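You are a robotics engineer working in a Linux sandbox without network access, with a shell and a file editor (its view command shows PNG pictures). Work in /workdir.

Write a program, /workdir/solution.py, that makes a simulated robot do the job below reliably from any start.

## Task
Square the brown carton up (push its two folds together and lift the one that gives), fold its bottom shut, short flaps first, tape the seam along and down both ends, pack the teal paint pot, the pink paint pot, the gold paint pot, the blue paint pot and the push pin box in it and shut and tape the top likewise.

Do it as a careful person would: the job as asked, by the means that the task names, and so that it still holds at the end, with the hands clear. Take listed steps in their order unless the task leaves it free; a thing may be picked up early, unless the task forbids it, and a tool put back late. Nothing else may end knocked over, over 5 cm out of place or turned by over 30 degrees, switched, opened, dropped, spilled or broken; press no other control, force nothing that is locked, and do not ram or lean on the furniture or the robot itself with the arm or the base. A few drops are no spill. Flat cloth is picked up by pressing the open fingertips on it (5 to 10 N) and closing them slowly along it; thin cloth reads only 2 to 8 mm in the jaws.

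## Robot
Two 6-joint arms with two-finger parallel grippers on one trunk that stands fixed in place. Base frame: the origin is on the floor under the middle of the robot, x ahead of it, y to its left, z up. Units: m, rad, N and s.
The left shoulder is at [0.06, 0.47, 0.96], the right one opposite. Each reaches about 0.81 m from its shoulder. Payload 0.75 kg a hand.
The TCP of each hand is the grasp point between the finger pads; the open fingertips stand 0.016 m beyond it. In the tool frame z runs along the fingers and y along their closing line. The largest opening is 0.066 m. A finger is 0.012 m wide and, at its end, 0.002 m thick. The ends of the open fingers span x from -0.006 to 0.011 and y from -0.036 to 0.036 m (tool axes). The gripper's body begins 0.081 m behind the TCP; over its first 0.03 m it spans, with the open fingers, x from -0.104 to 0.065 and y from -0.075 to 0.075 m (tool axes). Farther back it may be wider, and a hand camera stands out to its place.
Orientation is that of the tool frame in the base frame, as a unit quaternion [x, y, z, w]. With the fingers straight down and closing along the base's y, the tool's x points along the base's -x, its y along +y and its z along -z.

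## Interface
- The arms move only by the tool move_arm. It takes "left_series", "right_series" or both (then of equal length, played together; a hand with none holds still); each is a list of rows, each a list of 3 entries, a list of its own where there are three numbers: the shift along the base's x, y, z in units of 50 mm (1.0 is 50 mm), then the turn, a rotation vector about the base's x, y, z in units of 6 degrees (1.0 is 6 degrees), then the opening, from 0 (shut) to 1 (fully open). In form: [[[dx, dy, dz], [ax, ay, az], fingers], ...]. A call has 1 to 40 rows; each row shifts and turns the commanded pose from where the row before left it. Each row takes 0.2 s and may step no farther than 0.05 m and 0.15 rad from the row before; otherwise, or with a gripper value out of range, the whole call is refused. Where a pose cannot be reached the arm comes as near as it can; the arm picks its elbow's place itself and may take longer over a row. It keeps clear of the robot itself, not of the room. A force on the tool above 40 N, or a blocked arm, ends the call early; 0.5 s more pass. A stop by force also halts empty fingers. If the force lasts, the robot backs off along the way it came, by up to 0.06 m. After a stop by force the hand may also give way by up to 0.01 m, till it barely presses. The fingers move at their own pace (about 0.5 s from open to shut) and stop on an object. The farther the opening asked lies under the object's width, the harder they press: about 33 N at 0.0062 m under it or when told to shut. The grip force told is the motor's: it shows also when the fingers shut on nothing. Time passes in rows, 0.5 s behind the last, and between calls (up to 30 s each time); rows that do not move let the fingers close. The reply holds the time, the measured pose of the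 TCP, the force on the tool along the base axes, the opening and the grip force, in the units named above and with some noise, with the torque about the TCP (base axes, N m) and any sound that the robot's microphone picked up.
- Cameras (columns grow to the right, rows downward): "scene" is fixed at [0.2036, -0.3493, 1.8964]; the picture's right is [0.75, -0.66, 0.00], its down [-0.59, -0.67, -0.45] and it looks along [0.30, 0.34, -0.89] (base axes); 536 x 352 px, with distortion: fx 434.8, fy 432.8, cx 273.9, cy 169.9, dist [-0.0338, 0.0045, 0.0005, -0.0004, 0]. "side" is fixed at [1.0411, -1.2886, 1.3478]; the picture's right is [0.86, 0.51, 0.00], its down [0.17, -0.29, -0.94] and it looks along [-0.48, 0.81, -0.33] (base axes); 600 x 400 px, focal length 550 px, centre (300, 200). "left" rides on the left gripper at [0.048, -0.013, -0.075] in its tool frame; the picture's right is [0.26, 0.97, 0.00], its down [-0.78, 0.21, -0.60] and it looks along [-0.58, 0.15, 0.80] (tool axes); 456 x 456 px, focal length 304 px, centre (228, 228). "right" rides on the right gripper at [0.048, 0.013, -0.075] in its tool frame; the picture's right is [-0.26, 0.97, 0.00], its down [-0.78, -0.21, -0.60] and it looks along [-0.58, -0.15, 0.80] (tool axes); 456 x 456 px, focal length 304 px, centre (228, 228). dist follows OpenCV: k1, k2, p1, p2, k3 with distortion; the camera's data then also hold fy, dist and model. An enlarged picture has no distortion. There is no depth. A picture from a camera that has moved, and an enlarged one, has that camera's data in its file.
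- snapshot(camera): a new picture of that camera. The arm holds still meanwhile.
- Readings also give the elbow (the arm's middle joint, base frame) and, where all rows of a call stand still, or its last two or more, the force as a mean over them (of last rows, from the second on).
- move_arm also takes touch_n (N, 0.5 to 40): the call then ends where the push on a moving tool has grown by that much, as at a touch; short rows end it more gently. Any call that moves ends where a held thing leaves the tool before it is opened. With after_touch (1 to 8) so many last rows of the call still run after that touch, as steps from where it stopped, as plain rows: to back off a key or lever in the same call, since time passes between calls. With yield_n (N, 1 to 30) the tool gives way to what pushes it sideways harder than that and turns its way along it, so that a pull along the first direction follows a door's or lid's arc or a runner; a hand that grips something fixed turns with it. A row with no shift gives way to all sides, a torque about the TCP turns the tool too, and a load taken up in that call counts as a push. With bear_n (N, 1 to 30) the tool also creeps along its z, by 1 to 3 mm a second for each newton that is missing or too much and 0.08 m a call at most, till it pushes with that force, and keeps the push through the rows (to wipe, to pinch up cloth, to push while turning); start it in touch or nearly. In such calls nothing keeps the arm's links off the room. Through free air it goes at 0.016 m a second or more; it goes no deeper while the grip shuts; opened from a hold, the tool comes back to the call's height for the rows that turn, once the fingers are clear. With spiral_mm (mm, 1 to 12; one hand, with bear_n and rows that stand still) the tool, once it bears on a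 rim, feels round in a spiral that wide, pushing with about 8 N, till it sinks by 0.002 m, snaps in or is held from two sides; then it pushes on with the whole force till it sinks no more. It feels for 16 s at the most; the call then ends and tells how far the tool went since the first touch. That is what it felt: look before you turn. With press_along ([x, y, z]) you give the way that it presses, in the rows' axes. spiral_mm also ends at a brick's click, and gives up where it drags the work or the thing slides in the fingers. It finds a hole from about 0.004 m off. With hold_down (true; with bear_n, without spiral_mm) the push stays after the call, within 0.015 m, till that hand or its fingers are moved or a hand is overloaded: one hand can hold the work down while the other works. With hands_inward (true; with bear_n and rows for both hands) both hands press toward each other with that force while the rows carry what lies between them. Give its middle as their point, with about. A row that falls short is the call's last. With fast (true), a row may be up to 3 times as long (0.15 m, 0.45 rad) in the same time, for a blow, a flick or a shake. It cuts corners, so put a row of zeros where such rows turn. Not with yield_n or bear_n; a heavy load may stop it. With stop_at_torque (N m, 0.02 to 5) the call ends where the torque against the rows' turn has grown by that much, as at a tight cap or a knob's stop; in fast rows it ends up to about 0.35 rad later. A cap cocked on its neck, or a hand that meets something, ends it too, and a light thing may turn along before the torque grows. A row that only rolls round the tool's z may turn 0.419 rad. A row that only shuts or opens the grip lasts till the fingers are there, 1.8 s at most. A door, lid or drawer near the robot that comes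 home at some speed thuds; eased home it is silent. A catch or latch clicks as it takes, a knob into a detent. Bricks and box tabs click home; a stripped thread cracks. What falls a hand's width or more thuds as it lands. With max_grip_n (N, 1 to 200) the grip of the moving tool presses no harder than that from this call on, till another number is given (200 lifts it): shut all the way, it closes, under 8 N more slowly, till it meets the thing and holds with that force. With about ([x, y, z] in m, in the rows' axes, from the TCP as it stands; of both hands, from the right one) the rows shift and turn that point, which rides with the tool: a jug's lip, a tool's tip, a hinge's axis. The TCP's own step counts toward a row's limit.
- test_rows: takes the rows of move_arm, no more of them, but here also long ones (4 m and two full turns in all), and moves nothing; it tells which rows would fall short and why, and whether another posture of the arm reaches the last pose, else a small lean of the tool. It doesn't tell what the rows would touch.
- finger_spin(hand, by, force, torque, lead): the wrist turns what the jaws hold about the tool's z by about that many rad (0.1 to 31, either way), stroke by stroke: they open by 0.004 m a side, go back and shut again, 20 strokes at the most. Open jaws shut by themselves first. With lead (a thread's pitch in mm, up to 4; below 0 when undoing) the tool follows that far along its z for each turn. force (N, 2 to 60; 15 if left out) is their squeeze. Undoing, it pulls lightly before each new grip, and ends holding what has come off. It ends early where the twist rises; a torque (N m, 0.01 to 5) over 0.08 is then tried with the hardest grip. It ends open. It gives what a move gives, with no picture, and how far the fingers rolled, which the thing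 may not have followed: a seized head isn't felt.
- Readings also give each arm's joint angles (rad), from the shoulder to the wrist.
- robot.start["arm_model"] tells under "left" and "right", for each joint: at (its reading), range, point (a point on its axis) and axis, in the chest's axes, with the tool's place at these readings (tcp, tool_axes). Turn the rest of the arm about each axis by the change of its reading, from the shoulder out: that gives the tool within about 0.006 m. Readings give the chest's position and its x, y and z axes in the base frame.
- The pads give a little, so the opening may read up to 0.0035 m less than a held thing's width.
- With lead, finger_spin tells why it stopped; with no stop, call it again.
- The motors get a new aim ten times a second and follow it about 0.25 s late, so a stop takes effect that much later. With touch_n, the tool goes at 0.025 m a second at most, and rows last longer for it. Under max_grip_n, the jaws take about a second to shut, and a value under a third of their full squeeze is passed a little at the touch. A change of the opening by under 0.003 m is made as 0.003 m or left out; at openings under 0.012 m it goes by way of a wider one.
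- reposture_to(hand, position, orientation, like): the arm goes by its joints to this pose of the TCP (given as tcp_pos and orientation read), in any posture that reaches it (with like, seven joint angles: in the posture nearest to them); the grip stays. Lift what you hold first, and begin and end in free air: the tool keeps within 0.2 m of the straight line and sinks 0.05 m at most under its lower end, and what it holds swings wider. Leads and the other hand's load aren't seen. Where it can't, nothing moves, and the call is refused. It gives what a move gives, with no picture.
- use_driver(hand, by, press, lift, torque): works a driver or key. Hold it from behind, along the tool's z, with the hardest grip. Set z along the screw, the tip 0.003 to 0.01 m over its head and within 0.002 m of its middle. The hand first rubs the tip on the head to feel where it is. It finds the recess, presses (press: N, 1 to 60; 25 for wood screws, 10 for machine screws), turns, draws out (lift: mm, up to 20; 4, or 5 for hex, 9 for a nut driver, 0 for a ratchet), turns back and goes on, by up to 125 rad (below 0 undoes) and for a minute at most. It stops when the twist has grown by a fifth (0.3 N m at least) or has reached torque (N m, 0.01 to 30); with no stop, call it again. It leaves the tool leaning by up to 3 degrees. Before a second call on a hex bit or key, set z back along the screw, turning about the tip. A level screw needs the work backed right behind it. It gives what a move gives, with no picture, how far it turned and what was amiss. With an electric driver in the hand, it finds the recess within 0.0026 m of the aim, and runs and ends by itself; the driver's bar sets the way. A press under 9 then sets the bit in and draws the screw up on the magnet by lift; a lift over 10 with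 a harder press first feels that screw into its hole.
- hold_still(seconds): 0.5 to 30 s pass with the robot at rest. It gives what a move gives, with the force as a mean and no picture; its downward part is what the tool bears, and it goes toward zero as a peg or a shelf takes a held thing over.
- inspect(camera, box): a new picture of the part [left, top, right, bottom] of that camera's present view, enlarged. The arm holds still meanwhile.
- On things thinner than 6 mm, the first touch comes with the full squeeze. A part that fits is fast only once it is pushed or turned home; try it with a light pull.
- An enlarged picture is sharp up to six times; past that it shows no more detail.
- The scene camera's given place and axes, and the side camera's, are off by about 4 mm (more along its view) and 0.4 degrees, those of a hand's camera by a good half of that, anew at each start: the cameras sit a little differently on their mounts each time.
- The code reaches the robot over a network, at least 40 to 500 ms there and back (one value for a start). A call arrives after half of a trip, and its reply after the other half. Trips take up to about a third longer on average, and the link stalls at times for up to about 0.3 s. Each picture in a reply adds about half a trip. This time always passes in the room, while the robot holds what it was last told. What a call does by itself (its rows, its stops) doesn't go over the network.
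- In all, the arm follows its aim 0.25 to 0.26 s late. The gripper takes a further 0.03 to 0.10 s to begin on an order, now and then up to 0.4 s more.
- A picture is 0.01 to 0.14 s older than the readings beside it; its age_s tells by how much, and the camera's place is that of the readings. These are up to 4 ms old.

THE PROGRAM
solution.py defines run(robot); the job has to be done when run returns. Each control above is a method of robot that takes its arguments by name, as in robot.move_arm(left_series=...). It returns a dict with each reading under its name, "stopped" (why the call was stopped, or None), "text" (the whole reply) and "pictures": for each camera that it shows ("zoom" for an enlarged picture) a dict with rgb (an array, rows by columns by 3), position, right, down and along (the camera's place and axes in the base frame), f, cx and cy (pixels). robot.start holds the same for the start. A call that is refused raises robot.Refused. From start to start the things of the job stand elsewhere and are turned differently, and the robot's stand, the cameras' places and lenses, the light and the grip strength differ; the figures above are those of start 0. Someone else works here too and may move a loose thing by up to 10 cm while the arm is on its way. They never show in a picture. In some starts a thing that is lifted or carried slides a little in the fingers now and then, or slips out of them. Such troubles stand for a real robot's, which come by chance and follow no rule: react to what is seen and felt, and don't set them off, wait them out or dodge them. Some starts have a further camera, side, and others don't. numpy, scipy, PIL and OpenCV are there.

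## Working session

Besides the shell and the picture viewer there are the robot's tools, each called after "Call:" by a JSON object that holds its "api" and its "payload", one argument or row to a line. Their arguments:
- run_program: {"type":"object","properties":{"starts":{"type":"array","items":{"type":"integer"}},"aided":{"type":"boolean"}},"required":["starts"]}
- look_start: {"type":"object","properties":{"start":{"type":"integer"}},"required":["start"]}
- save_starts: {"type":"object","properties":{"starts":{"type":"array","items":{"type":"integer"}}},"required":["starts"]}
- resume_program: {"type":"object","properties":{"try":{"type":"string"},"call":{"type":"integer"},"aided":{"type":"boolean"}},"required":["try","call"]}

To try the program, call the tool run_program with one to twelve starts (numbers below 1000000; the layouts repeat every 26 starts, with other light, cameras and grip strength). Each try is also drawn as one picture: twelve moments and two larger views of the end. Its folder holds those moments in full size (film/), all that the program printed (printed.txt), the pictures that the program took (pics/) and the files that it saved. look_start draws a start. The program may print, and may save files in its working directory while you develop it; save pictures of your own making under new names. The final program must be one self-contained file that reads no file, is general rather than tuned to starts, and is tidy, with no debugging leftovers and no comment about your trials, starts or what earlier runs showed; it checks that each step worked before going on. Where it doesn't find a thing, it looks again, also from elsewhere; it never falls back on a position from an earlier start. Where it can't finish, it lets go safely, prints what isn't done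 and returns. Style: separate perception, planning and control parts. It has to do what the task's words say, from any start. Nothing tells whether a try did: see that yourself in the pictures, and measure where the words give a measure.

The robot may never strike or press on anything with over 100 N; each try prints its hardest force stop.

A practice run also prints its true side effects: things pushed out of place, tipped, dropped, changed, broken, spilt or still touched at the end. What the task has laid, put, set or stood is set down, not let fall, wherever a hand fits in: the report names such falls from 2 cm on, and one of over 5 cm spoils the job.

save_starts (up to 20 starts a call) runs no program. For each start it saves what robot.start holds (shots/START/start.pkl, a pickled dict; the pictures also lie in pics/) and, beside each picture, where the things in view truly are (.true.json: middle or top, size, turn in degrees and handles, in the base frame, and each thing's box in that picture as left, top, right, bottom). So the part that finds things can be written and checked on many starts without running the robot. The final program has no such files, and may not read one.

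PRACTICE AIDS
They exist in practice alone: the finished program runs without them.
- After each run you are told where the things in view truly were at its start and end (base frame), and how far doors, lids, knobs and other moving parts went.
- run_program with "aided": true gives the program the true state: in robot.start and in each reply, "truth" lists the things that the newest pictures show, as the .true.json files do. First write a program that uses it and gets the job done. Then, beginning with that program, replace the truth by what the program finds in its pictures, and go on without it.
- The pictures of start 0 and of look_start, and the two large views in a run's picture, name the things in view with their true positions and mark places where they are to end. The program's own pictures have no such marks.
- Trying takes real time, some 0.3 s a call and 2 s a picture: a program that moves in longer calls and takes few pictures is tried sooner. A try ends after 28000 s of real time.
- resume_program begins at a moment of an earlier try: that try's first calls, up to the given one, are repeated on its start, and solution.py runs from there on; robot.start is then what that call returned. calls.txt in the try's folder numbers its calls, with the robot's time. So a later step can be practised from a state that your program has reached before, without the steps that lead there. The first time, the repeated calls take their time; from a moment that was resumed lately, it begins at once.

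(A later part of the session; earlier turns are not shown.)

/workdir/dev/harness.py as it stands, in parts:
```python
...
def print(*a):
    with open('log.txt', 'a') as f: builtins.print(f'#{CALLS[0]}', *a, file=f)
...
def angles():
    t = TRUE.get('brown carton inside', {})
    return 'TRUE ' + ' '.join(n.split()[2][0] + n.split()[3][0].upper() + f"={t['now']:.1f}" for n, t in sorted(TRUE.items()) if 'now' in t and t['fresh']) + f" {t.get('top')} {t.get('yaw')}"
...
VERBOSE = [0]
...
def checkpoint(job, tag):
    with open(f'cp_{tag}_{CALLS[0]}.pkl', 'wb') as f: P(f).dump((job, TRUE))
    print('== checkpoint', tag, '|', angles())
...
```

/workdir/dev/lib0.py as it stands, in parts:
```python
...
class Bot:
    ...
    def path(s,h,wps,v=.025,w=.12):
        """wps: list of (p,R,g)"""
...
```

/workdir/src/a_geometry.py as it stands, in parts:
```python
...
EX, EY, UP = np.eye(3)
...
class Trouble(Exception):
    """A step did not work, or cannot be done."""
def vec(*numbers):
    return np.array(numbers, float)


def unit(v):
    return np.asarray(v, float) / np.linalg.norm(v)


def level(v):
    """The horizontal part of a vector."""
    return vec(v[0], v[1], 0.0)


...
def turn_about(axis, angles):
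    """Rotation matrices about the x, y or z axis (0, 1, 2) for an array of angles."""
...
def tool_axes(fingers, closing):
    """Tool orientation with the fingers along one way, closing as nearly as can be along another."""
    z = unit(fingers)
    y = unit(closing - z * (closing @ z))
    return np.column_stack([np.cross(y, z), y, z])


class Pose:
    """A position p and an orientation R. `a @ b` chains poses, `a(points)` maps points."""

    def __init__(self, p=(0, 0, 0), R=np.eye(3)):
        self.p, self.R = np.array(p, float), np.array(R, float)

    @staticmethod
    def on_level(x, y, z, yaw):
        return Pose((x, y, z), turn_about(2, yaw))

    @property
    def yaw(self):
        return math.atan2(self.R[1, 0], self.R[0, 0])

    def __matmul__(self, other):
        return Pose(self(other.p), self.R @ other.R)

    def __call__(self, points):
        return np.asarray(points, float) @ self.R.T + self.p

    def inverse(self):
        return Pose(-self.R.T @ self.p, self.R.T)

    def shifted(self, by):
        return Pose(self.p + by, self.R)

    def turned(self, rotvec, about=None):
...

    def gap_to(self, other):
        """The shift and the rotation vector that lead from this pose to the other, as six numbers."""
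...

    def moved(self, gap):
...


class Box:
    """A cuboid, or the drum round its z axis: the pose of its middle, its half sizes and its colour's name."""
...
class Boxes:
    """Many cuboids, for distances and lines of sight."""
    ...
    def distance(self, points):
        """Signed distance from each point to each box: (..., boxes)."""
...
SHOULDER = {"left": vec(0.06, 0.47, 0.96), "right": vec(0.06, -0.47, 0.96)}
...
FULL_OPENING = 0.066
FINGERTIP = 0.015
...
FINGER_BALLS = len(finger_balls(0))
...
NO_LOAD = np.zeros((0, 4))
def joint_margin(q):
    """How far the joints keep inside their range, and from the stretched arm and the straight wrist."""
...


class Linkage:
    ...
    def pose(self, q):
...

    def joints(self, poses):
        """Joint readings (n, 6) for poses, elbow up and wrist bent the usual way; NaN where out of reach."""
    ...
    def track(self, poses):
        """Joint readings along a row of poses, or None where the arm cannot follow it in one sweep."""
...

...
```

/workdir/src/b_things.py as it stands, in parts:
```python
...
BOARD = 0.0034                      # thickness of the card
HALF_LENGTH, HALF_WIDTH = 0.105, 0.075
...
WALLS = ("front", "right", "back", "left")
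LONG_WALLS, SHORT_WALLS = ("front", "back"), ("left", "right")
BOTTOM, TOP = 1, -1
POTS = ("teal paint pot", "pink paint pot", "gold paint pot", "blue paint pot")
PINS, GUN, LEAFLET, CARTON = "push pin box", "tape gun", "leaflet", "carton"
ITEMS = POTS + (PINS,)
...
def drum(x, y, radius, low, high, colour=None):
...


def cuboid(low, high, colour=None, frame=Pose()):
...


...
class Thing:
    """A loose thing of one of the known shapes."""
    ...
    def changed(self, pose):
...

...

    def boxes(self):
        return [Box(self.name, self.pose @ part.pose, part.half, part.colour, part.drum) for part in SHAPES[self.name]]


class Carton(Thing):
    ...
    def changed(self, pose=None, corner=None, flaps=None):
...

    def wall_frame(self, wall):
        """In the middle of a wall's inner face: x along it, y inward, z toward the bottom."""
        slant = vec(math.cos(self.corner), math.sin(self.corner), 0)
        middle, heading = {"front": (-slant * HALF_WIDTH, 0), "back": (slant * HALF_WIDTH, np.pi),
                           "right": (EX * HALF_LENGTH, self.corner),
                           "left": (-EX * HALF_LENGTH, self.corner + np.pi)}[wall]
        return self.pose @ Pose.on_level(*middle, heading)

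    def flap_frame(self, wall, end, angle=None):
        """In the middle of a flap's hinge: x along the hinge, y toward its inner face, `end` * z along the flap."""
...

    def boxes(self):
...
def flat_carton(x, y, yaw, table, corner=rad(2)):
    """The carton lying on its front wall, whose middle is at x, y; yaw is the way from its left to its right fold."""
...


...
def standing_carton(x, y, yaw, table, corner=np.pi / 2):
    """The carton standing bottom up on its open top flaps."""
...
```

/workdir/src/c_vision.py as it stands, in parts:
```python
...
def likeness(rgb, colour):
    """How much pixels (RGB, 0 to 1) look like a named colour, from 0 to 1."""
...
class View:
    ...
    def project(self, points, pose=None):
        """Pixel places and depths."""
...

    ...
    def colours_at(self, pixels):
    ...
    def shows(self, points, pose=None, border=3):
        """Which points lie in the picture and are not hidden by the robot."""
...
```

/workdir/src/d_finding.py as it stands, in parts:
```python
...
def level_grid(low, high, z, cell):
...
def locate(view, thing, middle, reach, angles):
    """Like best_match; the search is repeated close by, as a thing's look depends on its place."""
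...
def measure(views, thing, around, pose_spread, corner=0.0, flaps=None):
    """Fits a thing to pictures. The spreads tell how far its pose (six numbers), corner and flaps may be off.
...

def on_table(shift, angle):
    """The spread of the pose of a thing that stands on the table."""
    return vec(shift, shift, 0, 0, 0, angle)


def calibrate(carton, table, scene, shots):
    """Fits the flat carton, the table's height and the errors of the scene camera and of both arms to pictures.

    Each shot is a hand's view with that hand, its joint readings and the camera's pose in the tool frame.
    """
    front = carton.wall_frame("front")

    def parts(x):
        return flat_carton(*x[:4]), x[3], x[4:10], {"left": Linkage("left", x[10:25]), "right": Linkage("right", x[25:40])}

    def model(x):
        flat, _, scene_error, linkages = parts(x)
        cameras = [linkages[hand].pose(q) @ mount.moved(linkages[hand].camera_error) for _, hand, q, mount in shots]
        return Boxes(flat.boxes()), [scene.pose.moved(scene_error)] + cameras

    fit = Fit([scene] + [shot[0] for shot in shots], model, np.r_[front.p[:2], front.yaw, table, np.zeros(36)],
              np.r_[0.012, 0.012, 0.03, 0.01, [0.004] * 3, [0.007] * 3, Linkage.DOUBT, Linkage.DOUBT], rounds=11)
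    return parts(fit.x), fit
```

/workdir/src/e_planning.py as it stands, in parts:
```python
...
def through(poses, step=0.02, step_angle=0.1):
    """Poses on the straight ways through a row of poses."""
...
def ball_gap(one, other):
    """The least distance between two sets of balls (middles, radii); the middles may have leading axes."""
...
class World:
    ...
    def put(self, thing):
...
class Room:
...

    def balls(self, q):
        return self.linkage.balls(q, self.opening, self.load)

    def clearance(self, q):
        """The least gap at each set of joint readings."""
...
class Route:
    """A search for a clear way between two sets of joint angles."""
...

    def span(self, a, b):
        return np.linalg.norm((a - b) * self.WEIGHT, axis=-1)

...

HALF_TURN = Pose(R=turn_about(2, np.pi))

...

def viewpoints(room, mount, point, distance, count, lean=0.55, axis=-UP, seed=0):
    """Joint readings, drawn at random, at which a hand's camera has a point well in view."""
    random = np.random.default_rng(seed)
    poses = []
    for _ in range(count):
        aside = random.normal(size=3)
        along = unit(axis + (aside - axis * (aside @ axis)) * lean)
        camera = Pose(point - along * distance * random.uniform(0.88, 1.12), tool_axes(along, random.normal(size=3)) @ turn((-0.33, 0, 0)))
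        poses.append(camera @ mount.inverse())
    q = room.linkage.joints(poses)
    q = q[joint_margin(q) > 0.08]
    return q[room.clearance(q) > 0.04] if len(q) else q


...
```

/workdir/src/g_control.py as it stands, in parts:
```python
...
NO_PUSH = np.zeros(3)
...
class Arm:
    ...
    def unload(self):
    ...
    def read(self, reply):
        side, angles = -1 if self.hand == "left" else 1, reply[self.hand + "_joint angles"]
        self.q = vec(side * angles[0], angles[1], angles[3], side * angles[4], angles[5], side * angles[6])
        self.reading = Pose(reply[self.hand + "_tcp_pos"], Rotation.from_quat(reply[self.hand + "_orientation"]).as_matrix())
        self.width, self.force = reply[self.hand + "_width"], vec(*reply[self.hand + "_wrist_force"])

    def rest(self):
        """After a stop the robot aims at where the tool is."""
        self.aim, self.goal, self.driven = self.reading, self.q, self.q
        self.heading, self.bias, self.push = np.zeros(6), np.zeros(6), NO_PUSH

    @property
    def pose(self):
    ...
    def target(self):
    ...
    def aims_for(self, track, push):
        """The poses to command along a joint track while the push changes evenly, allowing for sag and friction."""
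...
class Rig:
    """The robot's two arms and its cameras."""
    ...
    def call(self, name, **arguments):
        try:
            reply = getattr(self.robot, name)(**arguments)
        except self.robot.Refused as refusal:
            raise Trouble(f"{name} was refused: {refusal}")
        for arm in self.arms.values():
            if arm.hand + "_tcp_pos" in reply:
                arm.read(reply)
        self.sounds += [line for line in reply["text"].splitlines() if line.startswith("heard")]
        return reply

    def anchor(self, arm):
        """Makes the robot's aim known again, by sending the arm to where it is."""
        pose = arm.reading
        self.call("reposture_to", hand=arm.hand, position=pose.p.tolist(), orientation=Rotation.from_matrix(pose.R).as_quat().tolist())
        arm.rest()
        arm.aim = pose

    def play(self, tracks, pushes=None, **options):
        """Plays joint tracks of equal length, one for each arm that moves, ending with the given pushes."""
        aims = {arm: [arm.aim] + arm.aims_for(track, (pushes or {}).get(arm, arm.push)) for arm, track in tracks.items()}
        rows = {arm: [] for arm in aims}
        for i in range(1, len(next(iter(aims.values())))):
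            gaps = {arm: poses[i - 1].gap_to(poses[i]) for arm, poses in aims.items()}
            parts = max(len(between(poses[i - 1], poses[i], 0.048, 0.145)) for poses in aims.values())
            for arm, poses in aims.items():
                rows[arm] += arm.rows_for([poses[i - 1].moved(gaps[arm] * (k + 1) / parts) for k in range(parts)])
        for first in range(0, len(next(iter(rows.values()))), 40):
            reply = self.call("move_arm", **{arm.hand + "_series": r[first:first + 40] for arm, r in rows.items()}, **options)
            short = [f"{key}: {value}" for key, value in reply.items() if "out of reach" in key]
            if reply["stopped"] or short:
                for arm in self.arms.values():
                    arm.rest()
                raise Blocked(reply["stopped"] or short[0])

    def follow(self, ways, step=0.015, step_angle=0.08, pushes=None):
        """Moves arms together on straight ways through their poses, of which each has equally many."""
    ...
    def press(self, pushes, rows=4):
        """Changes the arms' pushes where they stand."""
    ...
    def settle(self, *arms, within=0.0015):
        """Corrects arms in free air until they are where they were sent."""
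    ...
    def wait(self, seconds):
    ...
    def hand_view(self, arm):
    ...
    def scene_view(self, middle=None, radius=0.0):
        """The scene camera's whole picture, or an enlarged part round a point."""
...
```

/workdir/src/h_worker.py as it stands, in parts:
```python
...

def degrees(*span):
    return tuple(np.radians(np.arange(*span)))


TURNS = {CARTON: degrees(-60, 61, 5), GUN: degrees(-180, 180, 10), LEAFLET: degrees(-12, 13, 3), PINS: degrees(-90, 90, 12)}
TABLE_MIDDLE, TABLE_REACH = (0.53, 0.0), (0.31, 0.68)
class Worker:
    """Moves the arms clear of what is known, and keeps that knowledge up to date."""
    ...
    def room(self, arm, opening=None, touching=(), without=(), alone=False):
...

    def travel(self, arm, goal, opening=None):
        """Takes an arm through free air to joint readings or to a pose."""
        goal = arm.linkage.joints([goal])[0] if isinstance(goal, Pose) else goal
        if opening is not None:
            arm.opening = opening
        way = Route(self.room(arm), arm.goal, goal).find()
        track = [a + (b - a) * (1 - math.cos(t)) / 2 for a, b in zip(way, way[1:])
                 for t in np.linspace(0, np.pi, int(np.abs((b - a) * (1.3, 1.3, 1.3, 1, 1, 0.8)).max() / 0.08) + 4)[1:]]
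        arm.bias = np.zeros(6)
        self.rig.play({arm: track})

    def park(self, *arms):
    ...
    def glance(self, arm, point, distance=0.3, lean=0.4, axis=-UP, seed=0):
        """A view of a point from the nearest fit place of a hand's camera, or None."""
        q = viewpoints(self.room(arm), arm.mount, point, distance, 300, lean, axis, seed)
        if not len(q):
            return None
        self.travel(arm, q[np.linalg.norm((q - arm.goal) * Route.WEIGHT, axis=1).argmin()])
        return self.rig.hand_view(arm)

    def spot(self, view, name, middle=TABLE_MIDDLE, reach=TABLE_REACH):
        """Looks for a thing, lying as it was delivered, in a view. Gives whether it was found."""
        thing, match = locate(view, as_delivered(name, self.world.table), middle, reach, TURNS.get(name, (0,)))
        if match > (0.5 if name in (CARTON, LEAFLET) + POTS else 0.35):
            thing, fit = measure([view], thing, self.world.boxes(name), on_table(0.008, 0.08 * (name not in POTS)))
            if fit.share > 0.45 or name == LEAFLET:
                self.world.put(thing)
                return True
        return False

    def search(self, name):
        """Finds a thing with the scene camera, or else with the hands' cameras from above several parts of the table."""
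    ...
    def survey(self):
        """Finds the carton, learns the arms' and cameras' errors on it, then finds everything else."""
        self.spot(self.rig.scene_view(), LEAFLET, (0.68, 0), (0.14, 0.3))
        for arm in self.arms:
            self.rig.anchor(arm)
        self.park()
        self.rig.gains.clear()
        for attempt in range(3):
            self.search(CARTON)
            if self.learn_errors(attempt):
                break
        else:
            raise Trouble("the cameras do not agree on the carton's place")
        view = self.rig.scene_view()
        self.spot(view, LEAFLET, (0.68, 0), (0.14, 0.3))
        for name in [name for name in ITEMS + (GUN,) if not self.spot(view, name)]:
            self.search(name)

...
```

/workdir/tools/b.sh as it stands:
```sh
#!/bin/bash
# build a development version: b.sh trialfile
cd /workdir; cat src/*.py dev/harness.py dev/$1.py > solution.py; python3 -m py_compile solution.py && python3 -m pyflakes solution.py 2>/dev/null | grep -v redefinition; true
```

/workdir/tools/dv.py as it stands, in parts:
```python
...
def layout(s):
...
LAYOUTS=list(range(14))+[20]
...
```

```bash
cd /workdir; python3 - <<'E'
import re
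p='src/e_planning.py'; s=open(p).read()
old=s[s.index('HALF_TURN = Pose'):s.index('def viewpoints')]
new='''AS_GIVEN = (Pose(),)
EITHER_ROLL = (Pose(), Pose(R=turn_about(2, np.pi)))


def best_way(room, ways, start, least=0.003, rolls=EITHER_ROLL):
    """Of some ways (cost, poses), the one that the arm can follow with most room at least cost, or None.

    Each is tried with each roll of the tool; one that begins near the joint readings `start` is preferred.
    """
    best, top = None, -np.inf
    for (cost, poses), roll in itertools.product(sorted(ways, key=lambda way: way[0]), rolls):
        if 2 - cost <= top:
            break
        way = [pose @ roll for pose in poses]
        q = room.linkage.track(way)
        if q is not None:
            q = room.linkage.track(through(way, 0.025, 0.2))
        if q is None:
            continue
        score = min(joint_margin(q).min() / 0.25, 1) - cost - 0.15 * min(Route.span(start, q[0]), 1)
        gap = room.clearance(q).min() if score + 1 > top else -np.inf
        if gap >= least and score + min(gap / 0.02, 1) > top:
            best, top = way, score + min(gap / 0.02, 1)
    return best


def filling(boxes):
    """Balls (x, y, z, radius) that fill boxes."""
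    balls = []
    for box in boxes:
        radius = np.clip(box.half.min(), 0.008, 0.014)
        inset = np.maximum(box.half - radius, 0)
        points = np.array(list(itertools.product(*(np.linspace(-h, h, math.ceil(h / radius * 0.9) + 1) for h in inset))))
        if box.drum:
            points[:, :2] /= np.maximum(np.linalg.norm(points[:, :2], axis=1, keepdims=True) / inset[0], 1)
        balls += [(*point, radius) for point in box.pose(points)]
    return np.array(balls)


'''
s=s.replace(old,new)
s=s.replace('''    def span(self, a, b):
        return np.linalg.norm((a - b) * self.WEIGHT, axis=-1)''','''    @staticmethod
    def span(a, b):
        return np.linalg.norm((a - b) * Route.WEIGHT, axis=-1)''')
open(p,'w').write(s)
E
cat > src/f_steps.py <<'E'


# ======================================================================================
# Planning: the hands' ways for each step
# ======================================================================================

FLAT_PLACE = (0.445, 0.10, rad(-96))        # x, y and yaw of the carton while it is squared,
STAND_PLACE = (0.42, -0.02, rad(-90))       # while it is stood up or turned over,
WORK_PLACE = (0.42, -0.04, rad(-35))        # and while it is shut and taped
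WORK_SPACE = [cuboid((0.2, -0.2, 0), (0.62, 0.3, 1)), drum(*WORK_PLACE[:2], 0.2, 0, 1)]
SQUARING = np.radians([2, 8, 16, 28, 42, 56, 70, 84])
FOLD_OPENING, PINCH_OPENING = 0.046, 0.04


def heading(azimuth):
    return vec(math.cos(azimuth), math.sin(azimuth), 0)


def leaning(toward, angle):
    """The way down, leant toward a level direction."""
    return -UP * math.cos(angle) + toward * math.sin(angle)


def fingertips(point, axes):
    """The tool's pose with the middle of its fingertips at a point."""
    return Pose(point - axes[:, 2] * FINGERTIP, axes)


def backed(pose, by):
    return pose.shifted(-pose.R[:, 2] * by)


def pokes(leans=(0, 15, 30)):
    """Orientations of the tool for pressing down with shut fingers, each with its cost."""
    for lean in leans:
        for azimuth, roll in itertools.product(degrees(0, 360, 45) if lean else (0,), degrees(0, 180, 45)):
            yield lean / 60, tool_axes(leaning(heading(azimuth), rad(lean)), heading(roll))


def grasp_ways(thing, lean):
    """Ways to take a pot or the pin box by its sides, with the fingers leant by so much."""
    height = 0.022 if thing.name == PINS else 0.030
    for azimuth in thing.pose.yaw + (vec(-90, 90) * rad(1) if thing.name == PINS else degrees(0, 360, 15)):
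        grip = Pose(thing.pose.p + UP * height, tool_axes(leaning(heading(azimuth), lean), heading(azimuth + np.pi / 2)))
        yield 0, [backed(grip, 0.075), grip]


def free_spots(thing, hand, obstacles, keep_clear):
    """Places on the table, nearest first, where a thing is out of the way and can be taken from straight above."""
    spots = level_grid((0.33, -0.62), (0.62, 0.62), thing.pose.p[2], 0.025).reshape(-1, 3)
    middles = spots + UP * 0.02
    reach = np.linalg.norm((spots - SHOULDER[hand])[:, :2], axis=1)
    spots = spots[(reach < 0.56) & (Boxes(obstacles).distance(middles).min(1) > 0.075)
                  & (Boxes(keep_clear).distance(middles).min(1) > 0.05)]
    return spots[np.linalg.norm(spots - thing.pose.p, axis=1).argsort()]


def shifting_ways(thing, grip, spots):
    """Ways to carry a thing, just clear of the table, from where it is gripped to one of some spots."""
    for spot, angle in itertools.product(spots, np.radians((0, -35, 35, -70, 70))):
        end = grip.turned(UP * angle, thing.pose.p).shifted(spot - thing.pose.p)
        cost = np.linalg.norm(spot - thing.pose.p) * 4 + abs(angle) / 4
        yield cost, [grip.shifted(UP * 0.009), end.shifted(UP * 0.009), end, backed(end, 0.06)]


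def sliding_ways(carton, goal, hand):
    """Ways to press on the flat carton and to take it along to its goal."""
    start = carton.wall_frame("front")
    spot = vec(-0.055 if hand == "left" else 0.2, BOARD, 0)
    gap = start.gap_to(goal.wall_frame("front"))
    for cost, axes in pokes():
        poses = [fingertips(start.moved(gap * share)(spot), axes) for share in np.linspace(0, 1, 5)]
        yield cost, [poses[0].shifted(UP * 0.1)] + poses + [poses[-1].shifted(UP * 0.05)]


def fold_ways(carton, hand):
    """Ways for a hand at its fold of the flat carton: above it, beside it, then against it at each angle of SQUARING."""
    front = carton.wall_frame("front")
    across, along, foot = front.R[:, 0], front.R[:, 2], front.p - UP * BOARD
    inward = across if hand == "left" else -across
    for slant in (20,) if hand == "left" else (40, 33):
        poses = []
        for corner in SQUARING:
            if hand == "left":
                tilt = max(rad(slant), corner - rad(38))
                fold = foot - across * (HALF_LENGTH + BOARD * math.sin(corner))
            else:
                tilt = rad(slant)
                fold = foot + across * (HALF_LENGTH + 0.151 * math.cos(corner) + BOARD * math.sin(corner))
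                fold = fold + UP * max(0.151 * math.sin(corner) - 0.007, 0.001)
            tip = fold - inward * 0.006 * math.cos(tilt) + UP * 0.006 * math.sin(tilt)
            poses.append(fingertips(tip, tool_axes(leaning(inward, tilt), along)))
        beside = poses[0].shifted(-inward * 0.008)
        yield (40 - slant) / 15, [beside.shifted(UP * 0.09), beside] + poses


def raising_ways(carton):
    """Ways to pinch the lying carton's upper bottom flap and to stand the carton up by it."""
    flap = carton.flap_frame("back", BOTTOM, 0)
    hung = standing_carton(*STAND_PLACE, carton.wall_frame("front").p[2] - BOARD, rad(47)).flap_frame("back", BOTTOM, 0)
    for pitch, yaw in itertools.product((20, 30, 40, 50), (15, 0, 30, 45)):
        grip = Pose((0.045, 0, 0.054), turn_about(1, -rad(yaw)) @ tool_axes(-UP, EY))
        pinch = (flap @ grip).turned(flap.R[:, 0] * rad(pitch))
        end = hung @ grip
        lifted = pinch.shifted(UP * 0.14 + level(end.p - pinch.p) * 0.3)
        yield pitch / 60 + abs(yaw - 15) / 150, [backed(pinch, 0.06), pinch, lifted, end.shifted(UP * 0.045), end, backed(end, 0.06)]


def steering_ways(cartons, hand):
    """Ways to pinch the upright short flap on a hand's side and to lead the carton through a row of states."""
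    end = cartons[0].upper_end
    wall = min(SHORT_WALLS, key=lambda wall: np.linalg.norm(cartons[0].wall_frame(wall).p - SHOULDER[hand]))
    for lean in (0, 12, -12, 24, -24):
        grip = Pose((0, 0, end * 0.057), turn_about(1, rad(lean)) @ tool_axes(-UP * end, EY))
        poses = [carton.flap_frame(wall, end, 0) @ grip for carton in cartons]
        yield abs(lean) / 50, [poses[0].shifted(UP * 0.07)] + poses + [poses[-1].shifted(UP * 0.055)]
E
python3 - <<'E'
p='/workdir/src/a_geometry.py'; s=open(p).read()
s=s.replace('''def unit(v):''','''def degrees(*span):
    return np.radians(np.arange(*span))


def unit(v):''')
open(p,'w').write(s)
p='/workdir/src/b_things.py'; s=open(p).read()
s=s.replace('''    def wall_frame(self, wall):''','''    @property
    def upper_end(self):
        return BOTTOM if self.pose.R[2, 2] > 0 else TOP

    def wall_frame(self, wall):''')
open(p,'w').write(s)
p='/workdir/src/h_worker.py'; s=open(p).read()
s=s.replace('''def degrees(*span):
    return tuple(np.radians(np.arange(*span)))


''','')
s=s.replace("q[np.linalg.norm((q - arm.goal) * Route.WEIGHT, axis=1).argmin()]","q[Route.span(q, arm.goal).argmin()]")
open(p,'w').write(s)
E
cat src/h_worker.py | sed -n 1,12p; cat runs/071_start20/log.txt | tail -30 | cut -c1-150
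```

```text
# ======================================================================================
# Control: getting about, and keeping track of things
# ======================================================================================

TURNS = {CARTON: degrees(-60, 61, 5), GUN: degrees(-180, 180, 10), LEAFLET: degrees(-12, 13, 3), PINS: degrees(-90, 90, 12)}
TABLE_MIDDLE, TABLE_REACH = (0.53, 0.0), (0.31, 0.68)


class Worker:
    """Moves the arms clear of what is known, and keeps that knowledge up to date."""
#34       l p 359 100 824 | off -1.5 -0.1 -0.6 | 0.2 -0.1 -0.0 | push [0. 0. 0.] F [-5.  8.  1.] w 0.0
#35       l p 360 100 765 | off -0.0 -0.5 0.9 | 0.1 -0.2 0.1 | push [0. 0. 0.] F [-0.  2.  6.] w 0.0
#36       l p 360 99 765 | off 0.1 -0.6 0.9 | 0.1 -0.2 0.1 | push [ 0.  0. -5.] F [-3.  3. 13.] w 0.0
#37       l p 360 99 765 | off -0.4 -0.5 0.4 | 0.0 -0.1 0.1 | push [  0.   0. -12.] F [-1.  1. 20.] w 0.0
#38       l p 360 99 765 | off -0.3 -0.7 0.9 | 0.1 -0.1 0.1 | push [  0.   0. -18.] F [-0.  2. 28.] w 0.0
#39       l p 360 99 766 | off 0.1 -1.4 1.4 | -0.0 -0.1 0.1 | push [  4.   0. -18.] F [-8.  5. 22.] w 0.0
#40       l p 360 99 765 | off 0.2 -0.5 0.9 | 0.0 0.0 0.2 | push [ -4.   0. -18.] F [ 8. -3. 29.] w 0.0
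#41       l p 360 100 765 | off 0.3 -0.2 0.9 | 0.1 -0.1 0.3 | push [  0.   4. -18.] F [ 1. -6. 27.] w 0.0
#42       l p 360 99 765 | off -0.3 -0.9 0.9 | 0.1 -0.0 0.2 | push [  0.  -4. -18.] F [ 1.  2. 16.] w 0.0
#43       l p 360 99 766 | off 0.1 -0.9 1.4 | -0.1 0.1 0.3 | push [  0.   0. -10.] F [-1. -0.  8.] w 0.0
#44       l p 361 99 766 | off 1.1 -0.8 1.4 | -0.1 -0.2 0.3 | push [0. 0. 0.] F [ 1. -2. -2.] w 0.0
#45       l p 361 101 823 | off 0.6 0.6 -2.0 | 0.2 0.0 0.2 | push [0. 0. 0.] F [-1. -0. -4.] w 0.0
#45 Traceback (most recent call last):
  File "solution.py", line 1212, in run
    try: trial(job)
         ~~~~~^^^^^
  File "solution.py", line 1222, in trial
    job.travel(arm,way[0],0); rig.settle(arm); rig.follow({arm:way[1:]},.008)
                   ~~~^^^
TypeError: 'NoneType' object is not subscriptable

#45 end, cpu 0.1 TRUE bB=0.0 bT=0.0 bW=178.0 fB=0.0 fT=-0.0 lB=0.4 lT=0.0 lW=2.0 [0.389, 0.024, 0.818] -90.0
```

```bash
cd /workdir; python3 - <<'E'
p='/workdir/src/g_control.py'; s=open(p).read()
s=s.replace('''        side, angles = -1 if self.hand == "left" else 1, reply[self.hand + "_joint angles"]
        self.q = vec(side * angles[0], angles[1], angles[3], side * angles[4], angles[5], side * angles[6])
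''','''        side, self.angles = -1 if self.hand == "left" else 1, list(reply[self.hand + "_joint angles"])
        self.q = np.delete(self.angles, 2) * (side, 1, 1, side, 1, side)
''')
s=s.replace('''    def rest(self):
        """After a stop the robot aims at where the tool is."""
        self.aim, self.goal, self.driven = self.reading, self.q, self.q
        self.heading, self.bias, self.push = np.zeros(6), np.zeros(6), NO_PUSH
''','''    def rest(self):
        """Makes the arm's present place its goal."""
        self.goal, self.driven = self.q, self.q
        self.heading, self.bias, self.push = np.zeros(6), np.zeros(6), NO_PUSH
        self.aim = self.aims_for([self.q], NO_PUSH)[0]
''')
old=s[s.index('    def anchor(self, arm):'):s.index('    def play(self')]
s=s.replace(old,'''    def anchor(self):
        """Makes the robot's aims known, at the start and after a stop, by sending the arms to where they are."""
        for arm in self.arms.values():
            arm.rest()
            self.call("reposture_to", hand=arm.hand, position=arm.aim.p.tolist(), like=arm.angles,
                      orientation=Rotation.from_matrix(arm.aim.R).as_quat().tolist())

''')
s=s.replace('''                for arm in self.arms.values():
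                    arm.rest()
                raise Blocked''','''                self.anchor()
                raise Blocked''')
open(p,'w').write(s)
p='/workdir/src/h_worker.py'; s=open(p).read()
s=s.replace('''        for arm in self.arms:
            self.rig.anchor(arm)
''','''        self.rig.anchor()
''')
s=s.replace('''    def travel(self, arm, goal, opening=None):''','''    def plan(self, arm, ways, opening=None, touching=(), without=(), least=0.003, rolls=EITHER_ROLL):
        """The best of some ways for an arm, whatever the other arm does meanwhile."""
        way = best_way(self.room(arm, opening, touching, without, alone=True), ways, arm.goal, least, rolls)
        if way is None:
            raise Trouble(f"the {arm.hand} hand has no way to go")
        return way

    def travel(self, arm, goal, opening=None):''')
s+='''
    def look_again(self, name, *arms, corner=0.0, flaps=None):
        """Measures a thing anew with some hands' cameras from where they are, and finds it again if it has gone.

        `corner` and `flaps` tell how far these may have changed on the carton.
        """
        known, views = self.world[name], [self.rig.hand_view(arm) for arm in arms]
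        if name == CARTON or not arms:
            views.append(self.rig.scene_view(known.pose.p, 0.3))
        for attempt in range(3):
            if attempt == 2:
                self.park()
                views = [self.rig.scene_view(known.pose.p, 0.4)]
            guess = known
            if attempt:
                turns = degrees(-40, 41, 10) if name not in POTS else (0,)
                guess = max((locate(view, known, known.pose.p[:2], (0.14, 0.14), turns) for view in views), key=lambda found: found[1])[0]
            thing, fit = measure(views, guess, self.world.boxes(name), guess.spread(0.008, 0.08), corner, flaps)
            if fit.share > 0.6 and fit.seen > 15:
                return self.world.put(thing.settled(self.world.table))
        if name == CARTON:
            raise Trouble("the carton is not as it should be")
        self.search(name)
        return self.world[name]

    def approach(self, name, plan, opening, **loose):
        """Brings hands to the beginnings of their ways to a thing, and gives the rest of these ways.

        `plan()` gives a way for each arm from what is known; it is asked again after a look from close by.
        """
        ways = plan()
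        for _ in range(5):
            for arm, way in ways.items():
                self.travel(arm, way[0], opening)
            self.look_again(name, *ways, **loose)
            ways = plan()
            if all(Route.span(arm.goal, arm.linkage.joints(way[:1])[0]) < 0.12 for arm, way in ways.items()):
                self.rig.follow({arm: way[:1] for arm, way in ways.items()})
                self.rig.settle(*ways)
                return {arm: way[1:] for arm, way in ways.items()}
        raise Trouble(f"the {name} does not keep its place")
'''
open(p,'w').write(s)
p='/workdir/src/b_things.py'; s=open(p).read()
s=s.replace('''    def boxes(self):
        return [Box(self.name''','''    def spread(self, shift, angle):
        """How far each of the six numbers of its pose may be off, if it has slid and turned on the table by so much."""
        return vec(shift, shift, 0, 0, 0, angle * (self.name not in POTS))

    def settled(self, table):
        return self

    def boxes(self):
        return [Box(self.name''')
s=s.replace('''    def wall_frame(self, wall):''','''    @property
    def lying(self):
        return abs(self.pose.R[2, 2]) < 0.5

    def spread(self, shift, angle):
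        return vec(shift, shift, shift * (self.lying and self.corner > 0.1), 0, 0, angle)

    def settled(self, table):
        """Lying, it rests on its front wall whatever its corner."""
        return self.changed(self.pose.shifted(UP * (table + BOARD - self.wall_frame("front").p[2]))) if self.lying else self

    def wall_frame(self, wall):''')
open(p,'w').write(s)
p='/workdir/src/d_finding.py'; s=open(p).read()
old=s[s.index('def on_table'):s.index('def calibrate')]
s=s.replace(old,'''def bare_table(view, spots):
    """Which of some spots have table top all round them."""
    points = spots[:, None] + level_grid((-0.04, -0.04), (0.04, 0.04), 0, 0.01).reshape(-1, 3)
    like = likeness(view.colours_at(view.project(points)[0]), "table")
    return (like * view.shows(points)).mean(1) > 0.75


''')
open(p,'w').write(s)
p='/workdir/src/h_worker.py'; s=open(p).read()
s=s.replace("on_table(0.008, 0.08 * (name not in POTS))","thing.spread(0.008, 0.08)")
open(p,'w').write(s)
E
cat > src/i_items.py <<'E'


# ======================================================================================
# Control: handling the pots and the pin box
# ======================================================================================

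ITEM_GRIP = 25


class Handler(Worker):
    """Takes, carries and sets down the things that are to be packed."""

    def persist(self, what, done, attempt, tries=3):
        """Makes attempts at a step until it is done."""
        for _ in range(tries):
            if done():
                return
            try:
                attempt()
            except Trouble as trouble:
                print(f"trouble with {what}: {trouble}")
                self.back_off()
        if not done():
            raise Trouble(f"{what} did not work")

    def back_off(self):
        """Lets go, and takes the hands up and away."""
        self.rig.press({arm: NO_PUSH for arm in self.arms})
        self.rig.grip({arm: min(arm.width + 0.012, FULL_OPENING) for arm in self.arms})
        for arm in self.arms:
            arm.unload()
        self.park()

    def arm_for(self, name):
        return self.left if self.world[name].pose.p[1] > -0.03 else self.right

    def take(self, arm, name, grip):
        """Goes from above a thing to the pose `grip` and shuts the fingers on it."""
        self.rig.follow({arm: [grip]}, 0.012)
        self.rig.settle(arm)
        self.rig.grip({arm: 0}, ITEM_GRIP)
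        hold = arm.pose.inverse() @ self.world[name].pose
        hold.p[1] = 0
        arm.load = filling(Thing(name, hold).boxes())
        self.check_hold(arm, name)
        return hold

    @staticmethod
    def check_hold(arm, name):
        if not 0.042 < arm.width < 0.056:
            raise Trouble(f"the {name} is not in the {arm.hand} hand")

    def shift_item(self, name, keep_clear):
        """Carries a thing, just clear of the table, to the nearest free spot outside some boxes."""
        arm, view = self.arm_for(name), self.rig.scene_view()

        def plan():
            thing = self.world[name]
            spots = free_spots(thing, arm.hand, self.world.boxes(name)[2:], keep_clear)
            spots = spots[bare_table(view, spots) | (np.linalg.norm(spots - thing.pose.p, axis=1) < 0.06)][:40]
            room = self.room(arm, FULL_OPENING, ["table"], [name], alone=True)
            for lean in degrees(0, 61, 12):
                down = best_way(room.carrying(NO_LOAD), grasp_ways(thing, lean), arm.goal)
                if down:
                    load = filling(thing.changed(down[-1].inverse() @ thing.pose).boxes())
                    away = best_way(room.carrying(load), shifting_ways(thing, down[-1], spots), arm.goal, rolls=AS_GIVEN)
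                    if away:
                        return {arm: down + away}
            raise Trouble(f"the {name} cannot be moved")

        grip, lifted, over, end, clear = self.approach(name, plan, FULL_OPENING)[arm]
        hold = self.take(arm, name, grip)
        self.rig.follow({arm: [lifted, over, end]})
        self.world.put(Thing(name, Pose.on_level(*(arm.pose @ hold).p[:2], self.world.table, (arm.pose @ hold).yaw)))
        self.rig.grip({arm: FULL_OPENING})
        arm.unload()
        self.rig.follow({arm: [clear]})
        self.look_again(name, arm)

    def clear_space(self, keep_clear):
        """Sets aside all things that stand within some boxes."""
        def outside(name):
            return Boxes(keep_clear).distance(self.world[name].pose.p + UP * 0.02).min() > 0.03

        for name in sorted(ITEMS, key=lambda name: -abs(self.world[name].pose.p[1])):
            self.persist(f"setting the {name} aside", lambda: outside(name), lambda: self.shift_item(name, keep_clear), 4)
E
cat > src/j_job.py <<'E'


# ======================================================================================
# Control: the steps of the job
# ======================================================================================

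ALL_FLAPS = {(wall, end): 0.06 for wall in WALLS for end in (BOTTOM, TOP)}


class Job(Handler):

    @property
    def carton(self):
        return self.world[CARTON]

    def make_room(self):
        start = self.carton.wall_frame("front")
        gap = start.gap_to(flat_carton(*FLAT_PLACE, self.world.table).wall_frame("front"))
        swept = [cuboid((-0.105, -0.01, -0.124), (0.255, 0.1, 0.124), frame=start.moved(gap * share)) for share in (0.1, 0.4, 0.7, 1)]
        self.clear_space(WORK_SPACE + swept)

    def lay_straight(self):
        """Slides the flat carton to where both hands get at its folds."""
        goal = flat_carton(*FLAT_PLACE, self.world.table)

        def done():
            gap = self.carton.pose.gap_to(goal.pose)
            return np.linalg.norm(gap[:2]) < 0.02 and abs(gap[5]) < rad(4)

        def slide():
            ways = self.approach(CARTON, lambda: {
                arm: self.plan(arm, sliding_ways(self.carton, goal, arm.hand), 0, ["table"], [CARTON]) for arm in self.arms}, 0)
            self.rig.follow({arm: way[:1] for arm, way in ways.items()})
            self.rig.press({arm: -UP * 6 for arm in ways})
            self.rig.follow({arm: way[1:-1] for arm, way in ways.items()}, 0.008)
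            self.rig.press({arm: NO_PUSH for arm in ways})
            self.rig.follow({arm: way[-1:] for arm, way in ways.items()})
            self.world.put(goal)
            self.look_again(CARTON, *self.arms)

        self.persist("laying the carton straight", done, slide)

    def open_out(self):
        """Pushes the two folds together and lifts the one that gives."""
        def squeeze():
            ways = self.approach(CARTON, lambda: {
                arm: self.plan(arm, fold_ways(self.carton, arm.hand), FOLD_OPENING, ["table"], [CARTON]) for arm in self.arms}, FOLD_OPENING)
            across = self.carton.wall_frame("front").R[:, 0]
            self.rig.follow({arm: way[:1] for arm, way in ways.items()}, 0.012)
            self.rig.press({self.left: -UP * 6, self.right: -UP * 2})
            for i, corner in enumerate(SQUARING):
                force = np.interp(corner, (rad(8), rad(42)), (9, 2))
                self.rig.follow({arm: [way[i + 1]] for arm, way in ways.items()}, 0.006,
                                pushes={self.left: across * force - UP * 6, self.right: -across * force})
            self.rig.wait(2)
            self.rig.follow({arm: way[-2:-6:-1] for arm, way in ways.items()}, pushes={arm: NO_PUSH for arm in ways})
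            self.rig.follow({self.left: [self.left.target.shifted(UP * 0.03 - across * 0.03)],
                             self.right: [self.right.target.shifted(UP * 0.01 + across * 0.05)]})
            front = self.carton.wall_frame("front")
            self.world.put(flat_carton(*front.p[:2], front.yaw, self.world.table, rad(32)))
            self.look_again(CARTON, *self.arms, corner=0.15)

        self.persist("opening the carton out", lambda: self.carton.corner > rad(22), squeeze)
E
python3 - <<'E'
p='/workdir/src/e_planning.py'; s=open(p).read()
s=s.replace('''    def balls(self, q):
        return self.linkage.balls(q, self.opening, self.load)
''','''    def carrying(self, load):
        room = copy.copy(self)
        room.load = load
        return room

    def balls(self, q):
        return self.linkage.balls(q, self.opening, self.load)
''')
open(p,'w').write(s)
p='/workdir/src/a_geometry.py'; s=open(p).read()
s='import copy\n'+s
open(p,'w').write(s)
E
cat > dev/t4.py <<'E'
RESUME=None
def trial(job):
    job.survey(); checkpoint(job,'surveyed')
    job.make_room(); checkpoint(job,'room')
    job.lay_straight(); checkpoint(job,'straight')
    VERBOSE[0]=2
    job.open_out(); checkpoint(job,'opened')
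E
tools/b.sh t4; cat tools/dry.py | head -40
```

```text
"""dry run of an experiment: a fake robot that follows its commands exactly"""
import sys,os,pickle,glob,re,runpy,numpy as np
from scipy.spatial.transform import Rotation as Rot
os.makedirs('/tmp/dry',exist_ok=True); src=open('/workdir/solution.py').read(); os.chdir('/tmp/dry')
if os.path.exists('log.txt'): os.remove('log.txt')
G=runpy.run_path('/workdir/solution.py')
m=re.findall(r"Bot\(robot,\('(\d+)',(\d+),(\d+)\)",src)
st=pickle.load(open('/workdir/shots/%s/start.pkl'%(m[-1][2] if m else 20),'rb'))
import json
truth={t['name']:t for t in json.load(open('/workdir/shots/%s/pics/000_scene.true.json'%(m[-1][2] if m else 20)))['things']}
state=dict(st)
if m:
    for x in pickle.load(open(glob.glob(f'/workdir/runs/{m[-1][0]}*/calls.pkl')[0],'rb')):
        if len(x)<4 or x[3]<=int(m[-1][1]):
            state.update(x[1]); cmd=x[0]; truth.update({t['name']:t for t in x[1].get('truth',[])})
    for h in cmd: state[h+'_tcp_pos']=cmd[h][0]; state[h+'_orientation']=Rot.from_matrix(cmd[h][1]).as_quat()
state.update(truth=list(truth.values()),stopped=None,text='')
for k in [k for k in state if 'out of reach' in k]: del state[k]
state['pictures']={**st['pictures'],'zoom':st['pictures']['scene']}
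class Fake:
    start=dict(state)
    def move_arm(s,**kw):
        for h in ('left','right'):
            for i,(d,a,g) in enumerate(kw.get(h+'_series',[])):
                assert np.linalg.norm(d)<=1.0001 and np.linalg.norm(a)*np.pi/30<=.1501,'row too long'
                state[h+'_tcp_pos']=np.array(state[h+'_tcp_pos'])+np.array(d)*.05
                R=Rot.from_rotvec(np.array(a)*np.pi/30)*Rot.from_quat(state[h+'_orientation']); state[h+'_orientation']=R.as_quat()
                q0=G['canon'](h,state[h+'_joint angles'])
                q=min(G['ik'](h,state[h+'_tcp_pos'],R.as_matrix()),key=lambda q:np.abs(q-q0).sum())
                if np.abs(q-q0).max()>.7 and i: print('JUMP',h,i,q0.round(2),q.round(2))
                state[h+'_joint angles']=G['uncanon'](h,q); state[h+'_width']=g*.066
        return dict(state)
    def __getattr__(s,n): return lambda **kw: dict(state)
g=G['run'].__globals__
def inhand(b,say=True):
    T=g['G2T']; b.hold=(np.array([-.05,-.0176,-.008]),g['Ry'](-np.radians(g['BETA']))@T); Gm=b.R['right']@b.hold[1].T
    return b.p['right']+Gm@(g['ROLLER']-b.hold[0]),Gm
g['inhand']=inhand
if len(sys.argv)>1: g['box']=lambda b,top=.914,v=[float(x) for x in sys.argv[1:]]:(np.array([v[0],v[1],top]),g['Rz'](np.radians(v[2]))[:,0],g['Rz'](np.radians(v[2]))[:,1])
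G['run'](Fake()); print('dry ok')
```

```bash
cd /workdir; cat > tools/dry2.py <<'E'
"""kinematic dry run: dry2.py 'layouts' step step ..."""
exec(open('/workdir/tools/dv.py').read())
import traceback
START=pickle.load(open('/workdir/shots/20/start.pkl','rb'))
class Fake:
    start=START; Refused=KeyError
STAT={}
def play(self,tracks,pushes=None,**o):
    job=JOB[0]; STAT['calls']=STAT.get('calls',0)+1; STAT['rows']=STAT.get('rows',0)+len(next(iter(tracks.values())))
    Q={a:np.array(tracks[a]) if a in tracks else a.goal[None] for a in job.arms}
    for arm,t in tracks.items():
        t=np.array(t); arm.goal=arm.q=t[-1]; arm.push=(pushes or {}).get(arm,arm.push)
        STAT['m'+arm.hand[0]]=min(STAT.get('m'+arm.hand[0],9),joint_margin(t).min())
        arm.width=arm.opening if arm.opening>0 else WIDTH(arm)
        B=job.world.boxes(); m,r=arm.linkage.balls(t,arm.width,arm.load); d=(Boxes(B).distance(m)-r[:,None]).min(0)
        nf=FINGER_BALLS+len(arm.load)
        for k,b in enumerate(B):
            n=b.name if b.name in job.world.things or b.name in('deck','table') else 'carton'
            own=n=='table' or n=='carton' or (n!='deck' and np.linalg.norm(job.world[n].pose.p-job.world[n].pose.p*0-arm.pose.p)<(.2 if n==GUN else .09)) or n==HELD.get(arm)
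            if n=='carton' and not CARTON_TOO[0]: continue
            g=d[nf:,k].min() if own else d[:,k].min(); key=arm.hand[0]+':'+n[:4]
            if g<.012: STAT[key]=min(STAT.get(key,9),g)
    g=ball_gap(*(a.linkage.balls(Q[a],a.width,a.load) for a in job.arms)).min()
    if g<.02: STAT['arms']=min(STAT.get('arms',9),g)
HELD={}; CARTON_TOO=[False]
def WIDTH(arm):
    job=JOB[0]
    if arm in HELD and len(arm.load): return .022 if HELD[arm]==GUN else .05
    for n in ITEMS:
        if np.linalg.norm(job.world[n].pose.p+UP*.03-arm.pose.p)<.02: HELD[arm]=n; return .05
    if np.linalg.norm(job.world[GUN].pose((-.046,-.018,-.014))-arm.pose.p)<.03: HELD[arm]=GUN; return .022
    return .003
Rig.play=play; Rig.wait=lambda s,t:None; Rig.anchor=lambda s:None
Rig.hand_view=lambda s,a:None; Rig.scene_view=lambda s,*a:None
bare_table=lambda v,s:np.ones(len(s),bool)
Worker.look_again=lambda s,name,*a,**k:s.world[name]
JOB=[None]
if os.path.exists('tools/dry_extra.py'): exec(open('tools/dry_extra.py').read())
def dry(s,steps):
    job=JOB[0]=Job(Fake()); job.world=layout(s); job.park(); out=f'{s:2d}'
    for st in steps:
        STAT.clear(); t0=time.time(); quiet=st.startswith('_'); st=st.lstrip('_')
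        try: eval('job.'+st+('' if '(' in st else '()'),{**globals(),'job':job})
        except Trouble as e: out+=f' | {st} TROUBLE {e}'; break
        if not quiet: out+=f' | {st[:9]} {time.time()-t0:.0f}s '+' '.join(f'{k} {v:.2f}' if k in('ml','mr') else f'{k} {v}' if k in ('calls','rows') else f'{k} {v*1e3:.0f}' for k,v in STAT.items() if k!='rows')
    print(out); return job
if __name__=='__main__':
    for s in (LAYOUTS if sys.argv[1]=='all' else eval(sys.argv[1]+',')): dry(s,sys.argv[2:])
E
time OMP_NUM_THREADS=1 python3 tools/dry2.py all make_room lay_straight open_out
```

```text
trouble with opening the carton out: the left hand has no way to go
trouble with opening the carton out: the left hand has no way to go
trouble with opening the carton out: the left hand has no way to go
 0 | make_room 3s calls 8 ml 0.27 l:push 4 | lay_strai 0s calls 8 ml 0.28 mr 0.33 | open_out TROUBLE opening the carton out did not work
 1 | make_room 0s calls 7 ml 0.08 | lay_strai 0s calls 8 ml 0.38 mr 0.26 | open_out 0s calls 15 ml 0.41 mr 0.33 l:push 11
trouble with opening the carton out: the left hand has no way to go
trouble with opening the carton out: the left hand has no way to go
trouble with opening the carton out: the left hand has no way to go
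 2 | make_room 0s calls 7 ml 0.33 | lay_strai 0s calls 8 ml 0.39 mr 0.31 | open_out TROUBLE opening the carton out did not work
 3 | make_room 1s calls 7 ml 0.18 l:pink 10 l:push 10 | lay_strai 0s calls 8 ml 0.35 mr 0.33 | open_out 0s calls 15 ml 0.41 mr 0.33
trouble with opening the carton out: the left hand has no way to go
trouble with opening the carton out: the left hand has no way to go
trouble with opening the carton out: the left hand has no way to go
 4 | make_room 1s calls 21 ml 0.05 l:push 11 | lay_strai 0s calls 8 ml 0.34 mr 0.29 | open_out TROUBLE opening the carton out did not work
 5 | make_room 0s calls 14 ml 0.21 | lay_strai 0s calls 8 ml 0.27 mr 0.33 | open_out 0s calls 15 ml 0.41 mr 0.33
 6 | make_room 0s calls 14 ml 0.16 | lay_strai 0s calls 8 ml 0.24 mr 0.33 | open_out 0s calls 15 ml 0.41 mr 0.33 l:teal 7
 7 | make_room 0s calls 14 ml 0.26 | lay_strai 0s calls 8 ml 0.33 mr 0.33 | open_out 0s calls 15 ml 0.41 mr 0.27 r:gold 9
 8 | make_room 0s calls 14 ml 0.23 | lay_strai 0s calls 8 ml 0.33 mr 0.33 | open_out 0s calls 15 ml 0.41 mr 0.33
 9 | make_room 1s calls 21 ml 0.26 l:pink 7 | lay_strai 0s calls 8 ml 0.22 mr 0.33 | open_out 0s calls 15 ml 0.41 mr 0.33
trouble with opening the carton out: the left hand has no way to go
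trouble with opening the carton out: the left hand has no way to go
trouble with opening the carton out: the left hand has no way to go
10 | make_room 0s calls 21 ml 0.04 | lay_strai 0s calls 8 ml 0.25 mr 0.33 | open_out TROUBLE opening the carton out did not work
11 | make_room 0s calls 14 ml 0.06 | lay_strai 0s calls 8 ml 0.27 mr 0.33 | open_out 0s calls 15 ml 0.41 mr 0.33 l:push 6
12 | make_room 0s calls 14 ml 0.34 | lay_strai 0s calls 8 ml 0.25 mr 0.33 | open_out 0s calls 15 ml 0.41 mr 0.33
13 | make_room 1s calls 21 ml 0.07 | lay_strai 0s calls 8 ml 0.27 mr 0.33 | open_out 0s calls 15 ml 0.41 mr 0.33 l:push 6
20 | make_room 1s calls 21 ml 0.05 l:pink 9 | lay_strai 0s calls 8 ml 0.27 mr 0.33 | open_out 0s calls 15 ml 0.41 mr 0.33 l:push 9
real	0m14.643s
user	0m14.088s
sys	0m0.476s
```

```bash
cd /workdir; sed -i 's/^WORK_SPACE = .*/WORK_SPACE = [cuboid((0.2, -0.21, 0), (0.62, 0.27, 1)), cuboid((0.38, -0.25, 0), (0.54, 0.34, 1)), drum(*WORK_PLACE[:2], 0.2, 0, 1)]/' src/f_steps.py
OMP_NUM_THREADS=1 python3 tools/dry2.py all make_room _lay_straight open_out; tools/b.sh t4
```

```text
 0 | make_room 0s calls 14 ml 0.27 | open_out 0s calls 15 ml 0.41 mr 0.33
 1 | make_room 0s calls 7 ml 0.08 | open_out 0s calls 15 ml 0.41 mr 0.33 l:push 11
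 2 | make_room 0s calls 7 ml 0.33 | open_out 0s calls 15 ml 0.41 mr 0.33
 3 | make_room 1s calls 7 ml 0.18 l:pink 10 l:push 10 | open_out 0s calls 15 ml 0.41 mr 0.33
 4 | make_room 1s calls 14 ml 0.05 l:pink 12 | open_out 0s calls 15 ml 0.41 mr 0.33
 5 | make_room 0s calls 14 ml 0.21 | open_out 0s calls 15 ml 0.41 mr 0.33
 6 | make_room 0s calls 14 ml 0.16 | open_out 0s calls 15 ml 0.41 mr 0.33
 7 | make_room 0s calls 14 ml 0.24 | open_out 0s calls 15 ml 0.41 mr 0.27 r:gold 9
 8 | make_room 0s calls 14 ml 0.23 | open_out 0s calls 15 ml 0.41 mr 0.33
 9 | make_room 0s calls 21 ml 0.24 | open_out 0s calls 15 ml 0.41 mr 0.33
10 | make_room 0s calls 21 ml 0.04 | open_out 0s calls 15 ml 0.41 mr 0.33
11 | make_room 7s calls 22 ml 0.06 mr 0.15 r:blue 10 | open_out 0s calls 15 ml 0.41 mr 0.33
12 | make_room 0s calls 14 ml 0.24 | open_out 0s calls 15 ml 0.41 mr 0.33
13 | make_room 0s calls 21 ml 0.07 | open_out 0s calls 15 ml 0.41 mr 0.33
20 | make_room 0s calls 21 ml 0.05 | open_out 0s calls 15 ml 0.41 mr 0.33
```

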